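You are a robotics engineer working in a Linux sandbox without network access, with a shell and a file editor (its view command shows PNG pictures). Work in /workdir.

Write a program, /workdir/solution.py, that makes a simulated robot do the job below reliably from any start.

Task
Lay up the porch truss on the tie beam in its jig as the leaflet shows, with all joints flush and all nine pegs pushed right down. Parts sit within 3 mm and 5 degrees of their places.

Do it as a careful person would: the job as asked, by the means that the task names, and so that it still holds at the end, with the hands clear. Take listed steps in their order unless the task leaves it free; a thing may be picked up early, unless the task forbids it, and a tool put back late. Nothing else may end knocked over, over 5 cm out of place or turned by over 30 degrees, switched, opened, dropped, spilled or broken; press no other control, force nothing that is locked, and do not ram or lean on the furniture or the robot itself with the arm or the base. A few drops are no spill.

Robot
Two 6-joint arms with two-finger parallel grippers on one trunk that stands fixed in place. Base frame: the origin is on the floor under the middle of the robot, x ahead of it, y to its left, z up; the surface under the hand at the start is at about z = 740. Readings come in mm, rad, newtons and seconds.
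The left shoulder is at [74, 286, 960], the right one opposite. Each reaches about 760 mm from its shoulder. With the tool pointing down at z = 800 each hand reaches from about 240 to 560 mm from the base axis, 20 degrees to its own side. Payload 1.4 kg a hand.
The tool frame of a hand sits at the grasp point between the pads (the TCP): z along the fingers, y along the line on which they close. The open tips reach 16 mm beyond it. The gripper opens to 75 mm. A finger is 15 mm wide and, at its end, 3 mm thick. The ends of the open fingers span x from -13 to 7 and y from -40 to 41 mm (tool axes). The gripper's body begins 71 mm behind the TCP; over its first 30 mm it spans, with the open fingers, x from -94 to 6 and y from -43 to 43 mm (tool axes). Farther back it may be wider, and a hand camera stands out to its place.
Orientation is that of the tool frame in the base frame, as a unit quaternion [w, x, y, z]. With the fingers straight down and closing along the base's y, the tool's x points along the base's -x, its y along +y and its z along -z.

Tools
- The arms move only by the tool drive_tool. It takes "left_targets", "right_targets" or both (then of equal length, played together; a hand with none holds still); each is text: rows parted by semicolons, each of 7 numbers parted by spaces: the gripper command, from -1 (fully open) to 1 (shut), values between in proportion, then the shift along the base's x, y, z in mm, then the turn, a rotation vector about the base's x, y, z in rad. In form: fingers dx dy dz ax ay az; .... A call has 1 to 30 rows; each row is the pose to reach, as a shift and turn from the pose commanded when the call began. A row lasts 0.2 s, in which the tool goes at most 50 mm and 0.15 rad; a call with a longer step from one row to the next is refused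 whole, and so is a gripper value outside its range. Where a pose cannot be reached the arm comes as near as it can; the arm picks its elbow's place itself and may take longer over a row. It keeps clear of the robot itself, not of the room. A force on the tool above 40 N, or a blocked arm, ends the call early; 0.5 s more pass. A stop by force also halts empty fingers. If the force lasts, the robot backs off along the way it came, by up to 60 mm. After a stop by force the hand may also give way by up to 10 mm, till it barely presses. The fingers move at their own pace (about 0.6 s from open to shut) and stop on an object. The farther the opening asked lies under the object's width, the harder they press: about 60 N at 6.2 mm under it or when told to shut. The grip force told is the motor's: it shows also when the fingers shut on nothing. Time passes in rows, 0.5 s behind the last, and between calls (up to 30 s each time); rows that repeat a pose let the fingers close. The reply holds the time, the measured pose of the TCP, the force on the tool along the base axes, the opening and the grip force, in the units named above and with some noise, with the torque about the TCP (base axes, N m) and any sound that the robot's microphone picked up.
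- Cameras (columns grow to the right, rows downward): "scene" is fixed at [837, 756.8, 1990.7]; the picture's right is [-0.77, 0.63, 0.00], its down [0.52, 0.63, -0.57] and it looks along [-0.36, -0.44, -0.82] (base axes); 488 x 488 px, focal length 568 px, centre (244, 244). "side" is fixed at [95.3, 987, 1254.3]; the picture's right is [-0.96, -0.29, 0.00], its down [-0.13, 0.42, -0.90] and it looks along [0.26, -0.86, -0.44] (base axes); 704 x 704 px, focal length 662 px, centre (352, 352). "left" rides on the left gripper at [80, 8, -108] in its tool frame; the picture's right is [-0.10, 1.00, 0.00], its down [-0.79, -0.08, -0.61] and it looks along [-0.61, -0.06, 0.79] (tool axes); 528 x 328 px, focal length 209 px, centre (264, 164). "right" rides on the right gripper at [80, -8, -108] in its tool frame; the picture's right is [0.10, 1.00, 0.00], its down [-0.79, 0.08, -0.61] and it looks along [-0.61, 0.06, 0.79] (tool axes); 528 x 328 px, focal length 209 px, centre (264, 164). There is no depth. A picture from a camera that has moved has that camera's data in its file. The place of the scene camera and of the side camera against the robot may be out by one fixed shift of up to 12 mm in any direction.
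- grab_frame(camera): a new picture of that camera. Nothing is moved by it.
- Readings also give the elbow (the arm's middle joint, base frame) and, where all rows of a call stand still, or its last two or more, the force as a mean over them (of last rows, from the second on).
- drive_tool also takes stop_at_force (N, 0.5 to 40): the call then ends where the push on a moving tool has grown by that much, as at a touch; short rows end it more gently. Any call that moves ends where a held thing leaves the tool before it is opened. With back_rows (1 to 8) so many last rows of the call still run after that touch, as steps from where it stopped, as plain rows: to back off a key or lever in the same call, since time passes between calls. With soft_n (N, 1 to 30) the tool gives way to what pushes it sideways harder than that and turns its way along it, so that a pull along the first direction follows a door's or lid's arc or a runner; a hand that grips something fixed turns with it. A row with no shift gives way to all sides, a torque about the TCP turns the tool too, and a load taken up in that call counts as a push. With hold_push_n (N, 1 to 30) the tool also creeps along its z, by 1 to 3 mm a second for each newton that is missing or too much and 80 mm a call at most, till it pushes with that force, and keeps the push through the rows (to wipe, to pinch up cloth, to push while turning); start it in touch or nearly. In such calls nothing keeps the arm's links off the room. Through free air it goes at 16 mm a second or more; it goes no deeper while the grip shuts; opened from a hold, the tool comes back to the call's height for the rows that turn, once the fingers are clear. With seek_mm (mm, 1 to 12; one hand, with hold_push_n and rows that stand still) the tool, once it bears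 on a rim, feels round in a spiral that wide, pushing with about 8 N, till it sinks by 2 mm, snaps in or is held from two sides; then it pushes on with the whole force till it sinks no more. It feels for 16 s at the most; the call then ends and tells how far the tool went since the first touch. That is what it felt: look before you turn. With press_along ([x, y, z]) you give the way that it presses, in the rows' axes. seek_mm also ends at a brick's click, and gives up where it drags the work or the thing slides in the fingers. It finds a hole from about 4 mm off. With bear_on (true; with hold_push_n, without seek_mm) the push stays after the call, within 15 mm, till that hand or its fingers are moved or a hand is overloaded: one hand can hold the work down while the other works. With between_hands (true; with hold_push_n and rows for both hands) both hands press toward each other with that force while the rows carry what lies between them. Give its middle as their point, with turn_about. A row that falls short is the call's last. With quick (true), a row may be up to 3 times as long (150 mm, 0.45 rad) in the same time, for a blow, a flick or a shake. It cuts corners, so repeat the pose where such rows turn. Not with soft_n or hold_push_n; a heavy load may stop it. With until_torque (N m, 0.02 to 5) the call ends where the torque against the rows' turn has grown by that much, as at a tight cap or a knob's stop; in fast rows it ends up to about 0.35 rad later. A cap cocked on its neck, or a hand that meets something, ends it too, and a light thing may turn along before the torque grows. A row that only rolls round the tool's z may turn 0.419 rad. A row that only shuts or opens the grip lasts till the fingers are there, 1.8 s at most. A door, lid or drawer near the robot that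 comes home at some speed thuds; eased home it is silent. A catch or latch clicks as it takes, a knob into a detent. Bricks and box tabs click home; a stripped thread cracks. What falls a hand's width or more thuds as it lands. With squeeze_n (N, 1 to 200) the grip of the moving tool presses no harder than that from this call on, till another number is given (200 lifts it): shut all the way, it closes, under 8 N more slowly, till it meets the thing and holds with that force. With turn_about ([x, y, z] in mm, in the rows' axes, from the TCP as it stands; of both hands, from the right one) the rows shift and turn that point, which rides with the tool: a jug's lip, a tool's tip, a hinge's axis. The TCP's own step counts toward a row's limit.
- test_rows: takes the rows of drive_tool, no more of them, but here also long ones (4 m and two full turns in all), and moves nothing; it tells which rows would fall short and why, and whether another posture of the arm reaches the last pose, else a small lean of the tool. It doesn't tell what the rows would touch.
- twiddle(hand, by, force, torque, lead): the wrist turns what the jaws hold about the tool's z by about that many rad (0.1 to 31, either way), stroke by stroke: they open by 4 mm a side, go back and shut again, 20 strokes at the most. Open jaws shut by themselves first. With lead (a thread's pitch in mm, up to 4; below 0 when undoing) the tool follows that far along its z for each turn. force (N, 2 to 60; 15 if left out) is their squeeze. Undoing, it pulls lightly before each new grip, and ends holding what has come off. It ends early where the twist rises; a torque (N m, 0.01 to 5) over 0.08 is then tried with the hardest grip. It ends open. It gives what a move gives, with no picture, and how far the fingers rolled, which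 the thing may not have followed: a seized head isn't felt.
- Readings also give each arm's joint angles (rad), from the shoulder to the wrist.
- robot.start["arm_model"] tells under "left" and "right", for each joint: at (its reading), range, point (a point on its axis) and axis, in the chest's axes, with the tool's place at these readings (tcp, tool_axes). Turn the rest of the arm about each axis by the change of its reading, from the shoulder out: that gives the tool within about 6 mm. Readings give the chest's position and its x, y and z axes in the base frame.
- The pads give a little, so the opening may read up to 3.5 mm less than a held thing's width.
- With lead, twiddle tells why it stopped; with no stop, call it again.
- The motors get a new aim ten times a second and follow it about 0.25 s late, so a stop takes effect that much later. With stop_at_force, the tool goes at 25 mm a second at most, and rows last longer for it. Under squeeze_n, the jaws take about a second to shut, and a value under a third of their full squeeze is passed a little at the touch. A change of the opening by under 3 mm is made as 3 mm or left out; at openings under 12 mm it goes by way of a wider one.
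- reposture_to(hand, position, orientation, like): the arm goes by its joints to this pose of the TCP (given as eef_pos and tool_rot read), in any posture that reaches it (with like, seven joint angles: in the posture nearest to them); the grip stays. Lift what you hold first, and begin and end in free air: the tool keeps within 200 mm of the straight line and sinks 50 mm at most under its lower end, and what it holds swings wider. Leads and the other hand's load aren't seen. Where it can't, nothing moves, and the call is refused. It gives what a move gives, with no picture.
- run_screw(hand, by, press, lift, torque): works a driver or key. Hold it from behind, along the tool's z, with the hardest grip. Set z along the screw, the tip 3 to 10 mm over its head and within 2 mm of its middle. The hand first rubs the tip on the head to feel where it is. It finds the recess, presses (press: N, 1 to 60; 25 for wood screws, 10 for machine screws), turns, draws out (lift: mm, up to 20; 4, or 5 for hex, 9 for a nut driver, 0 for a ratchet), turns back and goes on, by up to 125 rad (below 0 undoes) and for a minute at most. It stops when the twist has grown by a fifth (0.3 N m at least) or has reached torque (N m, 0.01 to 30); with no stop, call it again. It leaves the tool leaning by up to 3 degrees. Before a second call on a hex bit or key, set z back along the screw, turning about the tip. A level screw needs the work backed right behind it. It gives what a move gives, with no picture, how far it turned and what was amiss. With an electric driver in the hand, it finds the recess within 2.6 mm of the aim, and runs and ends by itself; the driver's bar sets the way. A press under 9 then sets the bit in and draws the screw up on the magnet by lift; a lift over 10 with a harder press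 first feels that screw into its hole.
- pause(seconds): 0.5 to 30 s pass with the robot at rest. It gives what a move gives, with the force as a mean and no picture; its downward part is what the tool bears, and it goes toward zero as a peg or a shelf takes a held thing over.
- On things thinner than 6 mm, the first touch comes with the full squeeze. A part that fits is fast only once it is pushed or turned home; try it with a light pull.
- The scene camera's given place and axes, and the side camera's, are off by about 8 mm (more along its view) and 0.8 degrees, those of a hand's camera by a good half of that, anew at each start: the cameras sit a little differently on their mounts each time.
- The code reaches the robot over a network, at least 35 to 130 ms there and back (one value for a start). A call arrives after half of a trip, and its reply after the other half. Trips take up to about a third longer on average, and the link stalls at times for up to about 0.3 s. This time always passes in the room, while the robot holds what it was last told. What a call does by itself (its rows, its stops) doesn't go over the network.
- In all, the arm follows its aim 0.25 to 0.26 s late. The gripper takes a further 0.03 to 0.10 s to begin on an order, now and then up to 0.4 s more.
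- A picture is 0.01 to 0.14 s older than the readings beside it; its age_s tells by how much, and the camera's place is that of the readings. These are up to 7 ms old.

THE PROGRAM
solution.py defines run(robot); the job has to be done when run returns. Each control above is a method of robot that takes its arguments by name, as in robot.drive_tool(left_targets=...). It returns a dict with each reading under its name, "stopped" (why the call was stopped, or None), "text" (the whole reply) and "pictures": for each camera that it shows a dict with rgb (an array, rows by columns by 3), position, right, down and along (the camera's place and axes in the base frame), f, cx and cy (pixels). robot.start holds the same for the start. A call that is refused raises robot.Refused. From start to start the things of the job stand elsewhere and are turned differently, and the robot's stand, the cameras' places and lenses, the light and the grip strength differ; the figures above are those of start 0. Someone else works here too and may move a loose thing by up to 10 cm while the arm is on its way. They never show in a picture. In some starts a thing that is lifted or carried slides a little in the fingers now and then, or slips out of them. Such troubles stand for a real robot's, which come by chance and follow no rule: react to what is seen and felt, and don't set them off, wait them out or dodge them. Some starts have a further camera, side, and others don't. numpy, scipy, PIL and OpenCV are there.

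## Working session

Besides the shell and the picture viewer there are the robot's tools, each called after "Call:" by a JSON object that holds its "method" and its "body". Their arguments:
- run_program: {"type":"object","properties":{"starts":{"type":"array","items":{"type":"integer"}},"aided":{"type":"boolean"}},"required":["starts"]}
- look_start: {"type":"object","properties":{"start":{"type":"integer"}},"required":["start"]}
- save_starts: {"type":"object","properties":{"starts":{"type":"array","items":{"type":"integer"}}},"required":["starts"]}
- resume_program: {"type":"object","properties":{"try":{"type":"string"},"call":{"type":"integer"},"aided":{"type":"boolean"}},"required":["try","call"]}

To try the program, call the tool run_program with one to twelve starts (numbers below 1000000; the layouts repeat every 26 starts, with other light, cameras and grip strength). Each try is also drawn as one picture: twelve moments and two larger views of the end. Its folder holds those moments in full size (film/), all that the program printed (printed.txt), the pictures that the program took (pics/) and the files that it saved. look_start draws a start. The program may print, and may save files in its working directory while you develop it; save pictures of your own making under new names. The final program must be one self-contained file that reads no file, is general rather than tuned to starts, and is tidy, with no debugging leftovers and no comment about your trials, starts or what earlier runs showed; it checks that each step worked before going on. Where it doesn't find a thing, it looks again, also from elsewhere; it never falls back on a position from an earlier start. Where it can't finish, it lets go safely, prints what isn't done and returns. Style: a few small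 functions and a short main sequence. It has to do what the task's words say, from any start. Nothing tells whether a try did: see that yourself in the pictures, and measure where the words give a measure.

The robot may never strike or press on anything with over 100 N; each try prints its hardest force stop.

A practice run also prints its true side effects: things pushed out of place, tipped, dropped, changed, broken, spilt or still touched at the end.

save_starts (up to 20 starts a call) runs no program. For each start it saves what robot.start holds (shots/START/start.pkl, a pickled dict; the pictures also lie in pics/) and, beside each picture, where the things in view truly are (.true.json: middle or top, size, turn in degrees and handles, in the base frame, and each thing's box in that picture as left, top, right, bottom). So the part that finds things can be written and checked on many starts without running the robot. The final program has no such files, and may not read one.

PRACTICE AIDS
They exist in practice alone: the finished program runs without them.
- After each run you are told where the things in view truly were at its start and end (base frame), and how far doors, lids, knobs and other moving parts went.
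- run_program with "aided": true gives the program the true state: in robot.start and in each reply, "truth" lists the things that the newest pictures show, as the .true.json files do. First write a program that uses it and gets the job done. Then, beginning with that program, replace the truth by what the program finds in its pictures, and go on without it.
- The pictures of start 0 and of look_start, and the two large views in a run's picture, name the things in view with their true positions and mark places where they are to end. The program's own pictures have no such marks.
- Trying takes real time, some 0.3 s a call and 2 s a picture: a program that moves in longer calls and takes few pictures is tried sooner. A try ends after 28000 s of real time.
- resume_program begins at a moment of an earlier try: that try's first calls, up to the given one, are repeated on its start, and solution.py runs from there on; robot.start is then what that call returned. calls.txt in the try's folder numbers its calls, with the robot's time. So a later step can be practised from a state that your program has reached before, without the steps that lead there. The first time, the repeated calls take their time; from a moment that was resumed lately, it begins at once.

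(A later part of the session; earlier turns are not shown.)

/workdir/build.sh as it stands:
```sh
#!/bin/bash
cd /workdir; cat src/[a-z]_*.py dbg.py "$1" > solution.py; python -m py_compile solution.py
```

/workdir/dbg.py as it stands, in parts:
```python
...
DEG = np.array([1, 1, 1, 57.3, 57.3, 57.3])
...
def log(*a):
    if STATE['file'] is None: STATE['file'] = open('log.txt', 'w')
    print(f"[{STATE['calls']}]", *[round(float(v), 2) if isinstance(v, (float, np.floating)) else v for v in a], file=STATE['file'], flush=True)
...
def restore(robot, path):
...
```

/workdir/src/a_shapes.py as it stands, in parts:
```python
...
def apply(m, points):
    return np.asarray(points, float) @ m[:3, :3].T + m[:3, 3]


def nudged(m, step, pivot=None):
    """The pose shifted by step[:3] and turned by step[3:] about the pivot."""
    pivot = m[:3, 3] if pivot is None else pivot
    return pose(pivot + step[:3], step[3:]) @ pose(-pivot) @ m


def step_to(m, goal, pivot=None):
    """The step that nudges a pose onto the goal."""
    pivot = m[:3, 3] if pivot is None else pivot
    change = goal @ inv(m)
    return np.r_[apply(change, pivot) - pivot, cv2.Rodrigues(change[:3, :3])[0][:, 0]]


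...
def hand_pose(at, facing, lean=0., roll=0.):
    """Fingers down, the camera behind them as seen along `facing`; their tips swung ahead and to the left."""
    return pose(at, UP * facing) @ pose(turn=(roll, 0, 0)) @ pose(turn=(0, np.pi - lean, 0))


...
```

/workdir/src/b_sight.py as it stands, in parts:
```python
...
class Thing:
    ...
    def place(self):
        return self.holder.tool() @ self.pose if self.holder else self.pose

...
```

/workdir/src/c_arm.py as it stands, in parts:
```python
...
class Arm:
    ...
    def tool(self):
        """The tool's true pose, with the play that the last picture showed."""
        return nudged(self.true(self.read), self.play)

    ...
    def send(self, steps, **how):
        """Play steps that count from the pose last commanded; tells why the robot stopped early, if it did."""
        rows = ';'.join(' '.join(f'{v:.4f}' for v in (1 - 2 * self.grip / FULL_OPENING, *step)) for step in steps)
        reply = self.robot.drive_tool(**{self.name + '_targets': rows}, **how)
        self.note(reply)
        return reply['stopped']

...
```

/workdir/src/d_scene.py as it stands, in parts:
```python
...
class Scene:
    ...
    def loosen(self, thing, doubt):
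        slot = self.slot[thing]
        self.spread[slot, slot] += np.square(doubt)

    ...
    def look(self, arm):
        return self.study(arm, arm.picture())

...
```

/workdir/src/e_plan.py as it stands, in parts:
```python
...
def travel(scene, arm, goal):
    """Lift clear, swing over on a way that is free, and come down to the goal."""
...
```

```bash
cd /workdir; cat > l.sh <<'E'
#!/bin/bash
cd /workdir; d=$(ls -d runs/* | tail -1); echo $d; cat $d/log.txt
E
chmod +x l.sh; ./l.sh | cut -c1-420
```

```text
runs/009_start1
[95] 2 7.0:5.9 8.0:6.9 9.0:7.8 10.0:9.5 11.0:10.2 10.0:10.6 9.0:9.7 8.0:9.1 7.0:7.0 6.0:6.6 5.0:5.8 4.0:6.0 6.0:8.2 6.0:8.2 6.0:8.2 [ 2.   -2.4   8.2  -0.58 -0.57 -0.14] [-6.3  6.3 -2.9]
[110] 0 1.0:2.0 2.0:2.9 3.0:4.1 4.0:5.2 5.0:5.2 4.0:5.2 3.0:4.1 2.0:3.2 1.0:1.2 0.0:-0.1 -1.0:-0.7 -2.0:-1.2 0.0:0.3 0.0:0.4 0.0:0.4 [ 0.4  -0.8   7.2  -0.23 -0.23 -0.12] [-2.1  1.6 -4.1]
[125] 1 1.0:-0.8 2.0:0.5 3.0:1.4 4.0:2.3 5.0:3.1 4.0:3.2 3.0:1.4 2.0:-0.0 1.0:-1.7 0.0:-1.9 -1.0:-2.4 -2.0:-2.8 0.0:-1.6 0.0:-1.6 0.0:-1.6 [ 0.8  -1.6   7.6  -0.24 -0.34 -0.01] [ 0.8 -1.  -0.8]
[140] 5 0.2:-0.0 0.3:-0.0 0.5:0.2 0.7:0.2 0.9:0.2 0.7:0.2 0.5:0.2 0.3:0.2 0.2:0.2 0.0:0.2 -0.2:-0.0 -0.3:-0.0 0.0:0.0 0.0:0.0 0.0:0.0 [-0.6  -0.6   6.2   0.11 -0.    0.01] [ 2.1 -2.9 -3.9]
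[141] pause [-0.6  -0.6   6.2   0.11 -0.    0.01] [ 2.  -3.1 -4.3]
[142] pause [-0.6  -0.6   6.2   0.11 -0.    0.01] [ 2.1 -3.  -3.6]
[143] pause [-0.6  -0.6   6.2   0.11 -0.    0.01] [ 1.9 -2.1 -4. ]
[143] time_s: 208.7
left_eef_pos: [404.7, -59.1, 824.5]
left_tool_rot: [0.046, 0.023, 0.999, -0.013]
left_ft_force: [1.9, -2.1, -4.0]
left_mean force: [2.69, -2.2, -3.22]
left_torque: [-0.01, 0.04, -0.03]
left_width: 53.7
left_grip_force: 56.0
left_joint angles: [0.763, 1.121, 0.0, 0.717, 1.218, 1.613, 0.714]
left_elbow: [246.0, 121.9, 1075.1]
right_eef_pos: [235.3, -548.5, 952.3]
right_tool_rot: [-0.035, 0.428, 0.903, 0.009]
right_ft_force: [-2.2, 3.3, -1.5]
right_mean force: [-2.69, 3.46, -1.43]
right_torque: [-0.02, -0.01, 0.02]
right_width: 75.0
right_grip_force: 0.0
right_joint angles: [-0.939, 0.361, 0.0, 1.522, 1.33, 1.588, -0.054]
right_elbow: [126.9, -391.0, 1207.1]
chest position: [0.1, -0.1, 959.8]
chest axes: [[1.0, 0.0, 0.0], [0.0, 1.0, 0.0], [0.0, 0.0, 1.0]]
[144] !! stopped in row 2 (left hand): the force on the tool changed by as much as was asked; the commanded pose now lies on the row's line, as far along as the tool got time_s: 209.7 left_eef_pos: [405.7, -58.1, 822.6] left_tool_rot: [0.046, 0.022, 0.999, -0.013] left_ft_force: [-3.8, 2.5, -2.4] left_torque: [-0.03, -0.01, 0.0] left_width: 53.7 left_grip_force: 55.7 
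[144] touch stopped in row 2 (left hand): the force on the tool changed by as much as was asked; the commanded pose now lies on the row's line, as far along as the tool got [ 0.4   0.4   4.3   0.11 -0.    0.12] [-3.8  2.5 -2.4]
[144] time_s: 209.7
left_eef_pos: [405.7, -58.1, 822.6]
left_tool_rot: [0.046, 0.022, 0.999, -0.013]
left_ft_force: [-3.8, 2.5, -2.4]
left_torque: [-0.03, -0.01, 0.0]
left_width: 53.7
left_grip_force: 55.7
left_joint angles: [0.759, 1.121, 0.0, 0.724, 1.211, 1.613, 0.714]
left_elbow: [246.9, 123.1, 1074.9]
right_eef_pos: [235.4, -548.5, 952.3]
right_tool_rot: [-0.035, 0.427, 0.904, 0.009]
right_ft_force: [-1.2, 0.9, -0.2]
right_torque: [0.0, -0.01, 0.02]
right_width: 75.0
right_grip_force: 0.1
right_joint angles: [-0.939, 0.361, 0.0, 1.522, 1.328, 1.588, -0.054]
right_elbow: [126.9, -391.0, 1207.1]
left joints allow a turn about the tool's z of: [2.793, -1.222]
chest position: [0.1, -0.1, 959.8]
chest axes: [[1.0, 0.0, 0.0], [0.0, 1.0, 0.0], [0.0, 0.0, 1.0]]
stopped in row 2 (left hand): the force on the tool changed by as much as was asked; the commanded pose now lies on the row's line, as far along as the tool got
[145] still [ 0.4   0.4   4.3   0.11 -0.    0.12] [-4.3  3.1 -1.9]
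[146] still [ 0.4   0.4   4.3   0.11 -0.    0.12] [-3.8  3.  -3. ]
[147] push [  0.5   -0.2  -13.1   -0.01  -0.11   0.12] [ 4.4 -2.8  2.2]
[147] time_s: 214.2
left_eef_pos: [405.8, -58.7, 805.2]
left_tool_rot: [0.047, 0.022, 0.999, -0.014]
left_ft_force: [4.4, -2.8, 2.2]
left_mean force: [0.95, -0.48, 0.74]
left_torque: [0.11, 0.42, -0.01]
left_width: 53.7
left_grip_force: 56.3
left_joint angles: [0.759, 1.129, 0.0, 0.78, 1.145, 1.613, 0.714]
left_elbow: [247.1, 121.8, 1073.0]
right_eef_pos: [235.4, -548.5, 952.3]
right_tool_rot: [-0.035, 0.427, 0.904, 0.009]
right_ft_force: [-0.4, 1.0, -0.1]
right_mean force: [-0.54, 0.93, -0.39]
right_torque: [0.01, 0.02, 0.01]
right_width: 75.0
right_grip_force: 0.1
right_joint angles: [-0.939, 0.361, 0.0, 1.522, 1.328, 1.588, -0.054]
right_elbow: [126.9, -391.0, 1207.1]
left joints allow a turn about the tool's z of: [2.793, -1.222]
chest position: [0.1, -0.1, 959.8]
chest axes: [[1.0, 0.0, 0.0], [0.0, 1.0, 0.0], [0.0, 0.0, 1.0]]
[148] off [-1.23  1.86 31.58  0.1   4.13  0.32]
[149] !! stopped in row 8 (left hand): it sank and bears again, or is held from two sides; the commanded pose is now the measured one time_s: 225.9 left_eef_pos: [414.0, -61.1, 790.0] left_tool_rot: [0.06, 0.022, 0.998, -0.016] left_ft_force: [-0.3, 0.0, 2.8] left_mean force: [-0.04, -0.11, 6.94] left_torque: [0.1, 0.04, -0.09] left
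[149] seek [  8.7   -2.6  -28.3   -0.27  -1.6    0.12] [-0.3  0.   2.8]
[149] time_s: 225.9
left_eef_pos: [414.0, -61.1, 790.0]
left_tool_rot: [0.06, 0.022, 0.998, -0.016]
left_ft_force: [-0.3, 0.0, 2.8]
left_mean force: [-0.04, -0.11, 6.94]
left_torque: [0.1, 0.04, -0.09]
left_width: 53.7
left_grip_force: 55.3
left_joint angles: [0.757, 1.157, 0.0, 0.784, 1.091, 1.627, 0.71]
left_elbow: [250.2, 120.0, 1066.2]
right_eef_pos: [235.4, -548.5, 952.3]
right_tool_rot: [-0.035, 0.427, 0.904, 0.009]
right_ft_force: [-0.8, 1.3, 0.6]
right_mean force: [-0.67, 0.96, -0.36]
right_torque: [-0.04, 0.0, 0.02]
right_width: 75.0
right_grip_force: 0.0
right_joint angles: [-0.939, 0.361, 0.0, 1.522, 1.328, 1.588, -0.054]
right_elbow: [126.9, -391.0, 1207.1]
left joints allow a turn about the tool's z of: [2.793, -1.222]
the left tool went since the first touch: [7.7, -2.0, -10.7]
chest position: [0.1, -0.1, 959.8]
chest axes: [[1.0, 0.0, 0.0001], [0.0, 1.0, 0.0], [-0.0001, 0.0, 1.0]]
stopped in row 8 (left hand): it sank and bears again, or is held from two sides; the commanded pose is now the measured one
[150] off [ 7.46 -0.29 14.25 -0.09  2.88  0.36]
[150] real seconds 115.18
```

```bash
cd /workdir; cat > x2.py <<'E'
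def experiment(robot):
    scene = restore(robot, '/workdir/runs/008_start1/ck_hover.pkl'); arm = scene.arms[0]; thing = scene.post
    r0 = arm.read; cmd = np.zeros(6)
    def go(step, n=1, ramp=1, **k):
        nonlocal cmd
        step = np.array(step, float); cmd = cmd + step; st = arm.send([step * (i + 1) / ramp for i in range(ramp)] + [step] * (n - 1), **k)
        return step_to(r0, arm.read) * DEG
    log('still', np.array([go(np.zeros(6))[[0, 1, 2, 4]] for k in range(4)]).round(1).tolist())
    go([0, 0, 10, 0, 0, 0])
    for ramp in (1, 4):
      for ax in (2, 0, 1):
        out = []
        for d in [4, 0, -4, 0, 4, -4]:
            e = go(np.eye(6)[ax] * d, ramp=ramp); out.append(f'{cmd[ax]:.0f}:{e[ax]:.1f}')
        log(ramp, ax, ' '.join(out), e)
    def off(tag):
        scene.loosen(thing, (1, .3, 1, .005, .03, .005)); scene.look(arm)
        log(tag, step_to(scene.jig.pose, thing.place(), apply(scene.jig.pose, (0, 0, 0))) * DEG, step_to(r0, arm.read) * DEG, arm.force)
    off('hover')
    goal = nudged(scene.jig.pose, np.array([4, 1.5, 36, 0, 0, 0])) @ inv(thing.pose)
    go(step_to(arm.tool(), goal), ramp=4); off('start')
    for x0, x1 in ((0, 0), (0, -4), (0, -3), (0, 3)):
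        t = np.arange(1, 21) / 20
        st = arm.send([np.array([x0 + (x1 - x0) * u, 3.5 * np.sin(4 * np.pi * u), 0, 0, 0, 0]) for u in t], hold_push_n=5, press_along=[0, 0, -1]); off('wiggle')
E
./build.sh x2.py
```

```text
(no output)
```

Call:
{"method": "resume_program", "body": {"try": "008_start1", "call": 70}}

```text
start 1: the program ran to its end; ended at 213 s after 52 calls; force stops 0; side effects: truss king is still touched; picture: runs/010_start1/film.png
truly, at the start (base frame, mm): wide king post middle [416.0, 464.0, 755.0], turned -30.0 degrees; long rafter middle [466.0, 144.0, 755.0], turned 135.0 degrees; long rafter middle [466.0, -265.0, 755.0], turned -135.0 degrees; red strut middle [322.0, -472.0, 755.0], turned 15.0 degrees; red strut middle [288.0, -570.0, 755.0], turned -171.0 degrees; dovetailed cleat middle [434.0, 254.0, 755.0], turned -59.0 degrees; dovetailed cleat middle [565.0, 238.0, 755.0], turned -122.0 degrees; short peg middle [524.0, -360.0, 775.0], turned -84.0 degrees; short peg middle [528.0, -396.0, 775.0], turned -84.0 degrees; short peg middle [531.0, -432.0, 775.0], turned -84.0 degrees; short peg middle [560.0, -357.0, 775.0], turned -84.0 degrees; short peg middle [563.0, -393.0, 775.0], turned -84.0 degrees; short peg middle [567.0, -428.0, 775.0], turned -84.0 degrees; short peg middle [596.0, -353.0, 775.0], turned -84.0 degrees; short peg middle [599.0, -389.0, 775.0], turned -84.0 degrees; short peg middle [603.0, -425.0, 775.0], turned -84.0 degrees
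truly, at the end (base frame, mm): wide king post middle [405.0, -58.0, 773.0], turned 0.0 degrees; long rafter middle [466.0, 144.0, 755.0], turned 135.0 degrees; long rafter middle [466.0, -265.0, 755.0], turned -135.0 degrees; red strut middle [322.0, -472.0, 755.0], turned 15.0 degrees; red strut middle [288.0, -570.0, 755.0], turned -171.0 degrees; dovetailed cleat middle [434.0, 254.0, 755.0], turned -59.0 degrees; dovetailed cleat middle [565.0, 238.0, 755.0], turned -122.0 degrees; short peg middle [524.0, -360.0, 775.0], turned -84.0 degrees; short peg middle [528.0, -396.0, 775.0], turned -84.0 degrees; short peg middle [531.0, -432.0, 775.0], turned -84.0 degrees; short peg middle [560.0, -357.0, 775.0], turned -84.0 degrees; short peg middle [563.0, -393.0, 775.0], turned -84.0 degrees; short peg middle [567.0, -428.0, 775.0], turned -84.0 degrees; short peg middle [596.0, -353.0, 775.0], turned -84.0 degrees; short peg middle [599.0, -389.0, 775.0], turned -84.0 degrees; short peg middle [603.0, -425.0, 775.0], turned -84.0 degrees
```

```bash
cd /workdir; ./l.sh | cut -c1-300
```

```text
runs/010_start1
[83] still [[0.0, 0.0, -0.1, 0.0], [0.0, 0.0, -0.1, 0.0], [0.0, 0.0, -0.1, 0.0], [0.0, 0.0, -0.1, 0.0]]
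[90] 1 2 14:9.7 14:9.7 10:7.8 10:6.7 14:11.0 10:7.2 [-0.3   1.2   7.2   0.12  0.11  0.01]
[96] 1 0 4:4.6 4:4.6 0:-0.0 0:-0.1 4:4.8 0:0.9 [0.9  0.4  6.4  0.11 0.11 0.12]
[102] 1 1 4:3.7 4:4.0 0:-1.0 0:-0.9 4:4.7 0:0.1 [ 1.9   0.1  10.1  -0.36 -0.22  0.21]
[108] 4 2 14:13.4 14:13.2 10:9.9 10:9.9 14:12.5 10:9.8 [ 0.9  -0.2   9.8  -0.12 -0.11  0.11]
[114] 4 0 4:4.0 4:4.0 0:0.1 0:0.1 4:5.1 0:-0.2 [-0.2   0.6   5.9   0.12  0.23  0.  ]
[120] 4 1 4:4.4 4:4.4 0:-0.1 0:-0.2 4:4.3 0:0.1 [ 1.7   0.1  10.1  -0.36 -0.22  0.21]
[121] hover [ 1.54  2.   37.3   0.12 -1.43 -0.  ] [ 1.68  0.03 10.29 -0.33 -0.24  0.25] [-7.1  6.4 -3. ]
[123] start [ 3.59  0.31 35.11  0.36 -0.53  0.18] [ 4.84 -0.17  5.72 -0.17  0.77  0.58] [ 0.8  0.2 -1.5]
[125] wiggle [ 0.23  1.69 16.05  0.31  3.22  0.16] [  2.58   0.29 -22.21  -0.17   1.56   0.56] [ 5.9 -5.7  6.9]
[127] wiggle [ 0.2   1.53 16.21  0.18  3.25  0.18] [  1.37  -0.65 -22.23  -0.4    0.97   0.46] [ 5.6 -6.2  6.8]
[129] wiggle [ 0.19  1.6  16.2   0.18  3.26  0.17] [  0.96  -1.25 -22.49  -0.43   0.45   0.43] [ 7.3 -5.4  5.9]
[131] wiggle [ 0.18  1.63 16.21  0.26  3.25  0.16] [  1.96  -0.09 -22.28  -0.36   0.93   0.52] [ 6.3 -5.7  6.4]
[131] real seconds 103.07
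```

```bash
cd /workdir; cat > x2.py <<'E'
def experiment(robot):
    scene = restore(robot, '/workdir/runs/008_start1/ck_survey.pkl'); arm = scene.arms[0]; jig = scene.jig.pose
    arm.grip = 0
    for X, Y in ((45, 80),):
        travel(scene, arm, hand_pose(apply(jig, (X, Y, 30)), -np.pi / 2))
        r0 = arm.read; cmd = np.zeros(6)
        def go(step, n=1, **k):
            nonlocal cmd
            step = np.array(step, float); cmd = cmd + step; st = arm.send([step] * n, **k)
            return step_to(r0, arm.read) * DEG
        def sweep(ax, ds):
            out = []
            for d in ds:
                e = go(np.eye(6)[ax] * d); out.append(f'{cmd[ax]:.0f}:{e[ax]:.1f}/{arm.force[ax]:.0f}')
            log(ax, ' '.join(out), e)
        sweep(0, [-10, -6, -3, -3, -3, -3, 0, 0, -3, -3, 0, 0, 3, 3, 3, 3, 3, 16])
        sweep(2, [-10, -3, -3, -3, -3, 0, 0, -3, -3, -3, 0, 0, 3, 3, 3, 3, 3, 6])
        log('slide'); go([0, 0, -9, 0, 0, 0]); sweep(0, [2, 2, 2, 2, 2, -2, -2, -2, -2, -2]); sweep(1, [-2, -2, -2, -2, -2, 2, 2, 2, 2, 2])
E
./build.sh x2.py
```

```text
(no output)
```

Call:
{"method": "resume_program", "body": {"try": "008_start1", "call": 59}}

```text
start 1: the program ran to its end; ended at 174 s after 59 calls; force stops 0; side effects: none; picture: runs/011_start1/film.png
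truly, at the start (base frame, mm): wide king post middle [416.0, 464.0, 755.0], turned -30.0 degrees; long rafter middle [466.0, 144.0, 755.0], turned 135.0 degrees; long rafter middle [466.0, -265.0, 755.0], turned -135.0 degrees; red strut middle [322.0, -472.0, 755.0], turned 15.0 degrees; red strut middle [288.0, -570.0, 755.0], turned -171.0 degrees; dovetailed cleat middle [434.0, 254.0, 755.0], turned -59.0 degrees; dovetailed cleat middle [565.0, 238.0, 755.0], turned -122.0 degrees; short peg middle [524.0, -360.0, 775.0], turned -84.0 degrees; short peg middle [528.0, -396.0, 775.0], turned -84.0 degrees; short peg middle [531.0, -432.0, 775.0], turned -84.0 degrees; short peg middle [560.0, -357.0, 775.0], turned -84.0 degrees; short peg middle [563.0, -393.0, 775.0], turned -84.0 degrees; short peg middle [567.0, -428.0, 775.0], turned -84.0 degrees; short peg middle [596.0, -353.0, 775.0], turned -84.0 degrees; short peg middle [599.0, -389.0, 775.0], turned -84.0 degrees; short peg middle [603.0, -425.0, 775.0], turned -84.0 degrees
truly, at the end (base frame, mm): wide king post middle [416.0, 464.0, 755.0], turned -30.0 degrees; long rafter middle [466.0, 144.0, 755.0], turned 135.0 degrees; long rafter middle [466.0, -265.0, 755.0], turned -135.0 degrees; red strut middle [322.0, -472.0, 755.0], turned 15.0 degrees; red strut middle [288.0, -570.0, 755.0], turned -171.0 degrees; dovetailed cleat middle [434.0, 254.0, 755.0], turned -59.0 degrees; dovetailed cleat middle [565.0, 238.0, 755.0], turned -122.0 degrees; short peg middle [524.0, -360.0, 775.0], turned -84.0 degrees; short peg middle [528.0, -396.0, 775.0], turned -84.0 degrees; short peg middle [531.0, -432.0, 775.0], turned -84.0 degrees; short peg middle [560.0, -357.0, 775.0], turned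 -84.0 degrees; short peg middle [563.0, -393.0, 775.0], turned -84.0 degrees; short peg middle [567.0, -428.0, 775.0], turned -84.0 degrees; short peg middle [596.0, -353.0, 775.0], turned -84.0 degrees; short peg middle [599.0, -389.0, 775.0], turned -84.0 degrees; short peg middle [603.0, -425.0, 775.0], turned -84.0 degrees
```

```bash
cd /workdir; ./l.sh | cut -c1-400
```

```text
runs/011_start1
[79] 0 -10:-9.4/4 -16:-14.7/4 -19:-17.6/3 -22:-20.9/3 -25:-22.8/3 -28:-23.2/5 -28:-23.4/4 -28:-23.4/4 -31:-24.2/5 -34:-24.6/5 -34:-24.6/6 -34:-24.6/5 -31:-24.2/3 -28:-23.3/-3 -25:-22.2/-3 -22:-20.2/-4 -19:-17.1/-2 -3:-1.3/-3 [-1.3  -0.1  -2.5   0.15 -0.49  0.  ]
[97] 2 -10:-11.3/2 -13:-13.9/1 -16:-16.6/4 -19:-17.5/7 -22:-17.9/11 -22:-17.9/12 -22:-17.9/12 -25:-18.1/16 -28:-18.9/22 -31:-19.6/26 -31:-19.7/25 -31:-19.7/26 -28:-19.1/22 -25:-18.4/18 -22:-17.8/12 -19:-17.3/9 -16:-16.6/3 -10:-13.7/-2 [ -1.3    0.   -13.7    0.48  -0.18  -0.17]
[97] slide
[108] 0 -1:-0.2/-4 1:0.0/-5 3:0.4/-5 5:0.7/-6 7:0.9/-5 5:0.7/-3 3:0.2/2 1:-0.2/2 -1:-0.6/3 -3:-1.2/4 [ -1.2   -0.7  -17.3    0.     0.16  -0.24]
[118] 1 -2:-1.1/4 -4:-1.6/4 -6:-1.9/4 -8:-2.2/5 -10:-2.4/5 -8:-1.9/-3 -6:-1.6/-4 -4:-0.7/-4 -2:-0.3/-4 0:0.1/-4 [ -0.5    0.1  -17.     0.8   -0.51  -0.08]
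[118] real seconds 67.38
```

```bash
cd /workdir && ls && wc -l src/*.py && cat build.sh dbg.py
```

```text
__pycache__
ba.py
build.sh
calib.pkl
dbg.py
dbgtools.py
dev.py
exp_head.py
fing.pkl
fing.py
geo.py
kin.py
l.sh
old
pics
rect.py
runs
sets3.pkl
sheet.py
shots
show.py
solution.py
src
start0
t10.py
t11.py
t12.py
t13.py
t6.py
t7.py
t8.py
t9.py
v
vw.py
x1.py
x2.py
x_survey.py
  183 src/a_shapes.py
  216 src/b_sight.py
  117 src/c_arm.py
   96 src/d_scene.py
  150 src/e_plan.py
   94 src/f_find.py
   52 src/g_job.py
  908 total
#!/bin/bash
cd /workdir; cat src/[a-z]_*.py dbg.py "$1" > solution.py; python -m py_compile solution.py


# ---- dev only
import pickle, time, json, traceback
from PIL import Image
np.set_printoptions(precision=2, suppress=True, linewidth=200)
DEG = np.array([1, 1, 1, 57.3, 57.3, 57.3])
exec(open('/workdir/dbgtools.py').read(), globals())
STATE = dict(calls=0, pics=0, t0=time.time(), file=None, reply=None)
def log(*a):
    if STATE['file'] is None: STATE['file'] = open('log.txt', 'w')
    print(f"[{STATE['calls']}]", *[round(float(v), 2) if isinstance(v, (float, np.floating)) else v for v in a], file=STATE['file'], flush=True)
class Spy:
    def __init__(s, robot): s.r = robot; s.start = robot.start; s.Refused = robot.Refused
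    def __getattr__(s, n):
        def call(**k):
            r = getattr(s.r, n)(**k); STATE['calls'] += 1; STATE['reply'] = r
            if 'truth' in r: STATE['truth'] = r['truth']
            if n != 'grab_frame' and (r.get('stopped') or 'reach' in r['text']): log('!!', r.get('stopped'), r['text'][:200].replace('\n', ' '))
            return r
        return call
_study = Scene.study
def study(self, arm, view, *a, **k):
    out = _study(self, arm, view, *a, **k); f = self.last
    if not hasattr(view, 'n'):
        view.n = STATE['pics']; STATE['pics'] += 1
        pickle.dump((np.round((np.clip(view.image, 0, 255) * 16) ** (1 / 1.5)).astype('u1'), view.free, view.focal, view.centre, f.camera,
                     [(self.things.index(t), m, t in out) for t, m in f.places.items()]), open(f'view{view.n:03d}.pkl', 'wb'))
    if STATE.get('verbose'): log(f'  pic{view.n}', arm.play * DEG, ' '.join(f"{t.name[:3]}{t.name[-3:]}:{f.support[t]:.2f}" for t in f.edges if t.name != 'peg' or t.holder))
    return out
Scene.study = study
def save(scene, name):
    pickle.dump(dict(arms=[{k: getattr(a, k) for k in ('nominal_mount', 'mount', 'faults', 'play', 'grip')} for a in scene.arms], spread=scene.spread, leaflet=scene.leaflet,
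                     things=[(t.pose, t.holder and t.holder.name) for t in scene.things], calls=STATE['calls'],
                     views=[{k: getattr(a.open_view, k) for k in ('free', 'focal', 'centre')} for a in scene.arms]), open(f'ck_{name}.pkl', 'wb'))
    log('CHECKPOINT', name)
def restore(robot, path):
    d = pickle.load(open(path, 'rb')); STATE['calls'] = d['calls']
    st = pickle.load(open('/workdir/shots/0/start.pkl', 'rb')); st.update({k: v for k, v in robot.start.items() if k != 'pictures'}); robot.start = st
    scene = new_scene(robot); A = {a.name: a for a in scene.arms}
    for a, v, w in zip(scene.arms, d['arms'], d['views']):
        a.__dict__.update(v); a.open_view = View.__new__(View); a.open_view.__dict__.update(w)
    for t, (m, h) in zip(scene.things, d['things']):
        t.pose, t.holder = m, A.get(h)
        if h: A[h].load = t
    scene.spread, scene.leaflet = d['spread'], d['leaflet']
    return scene
def report(scene):
    for t in scene.known():
        if t.name != 'peg': log(t.name, t.middle().round(1), np.degrees(heading(t.place())))
def run(robot):
    try: experiment(Spy(robot))
    except Exception: log(traceback.format_exc()); print(traceback.format_exc()[-600:])
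    log('real seconds', time.time() - STATE['t0'])
```

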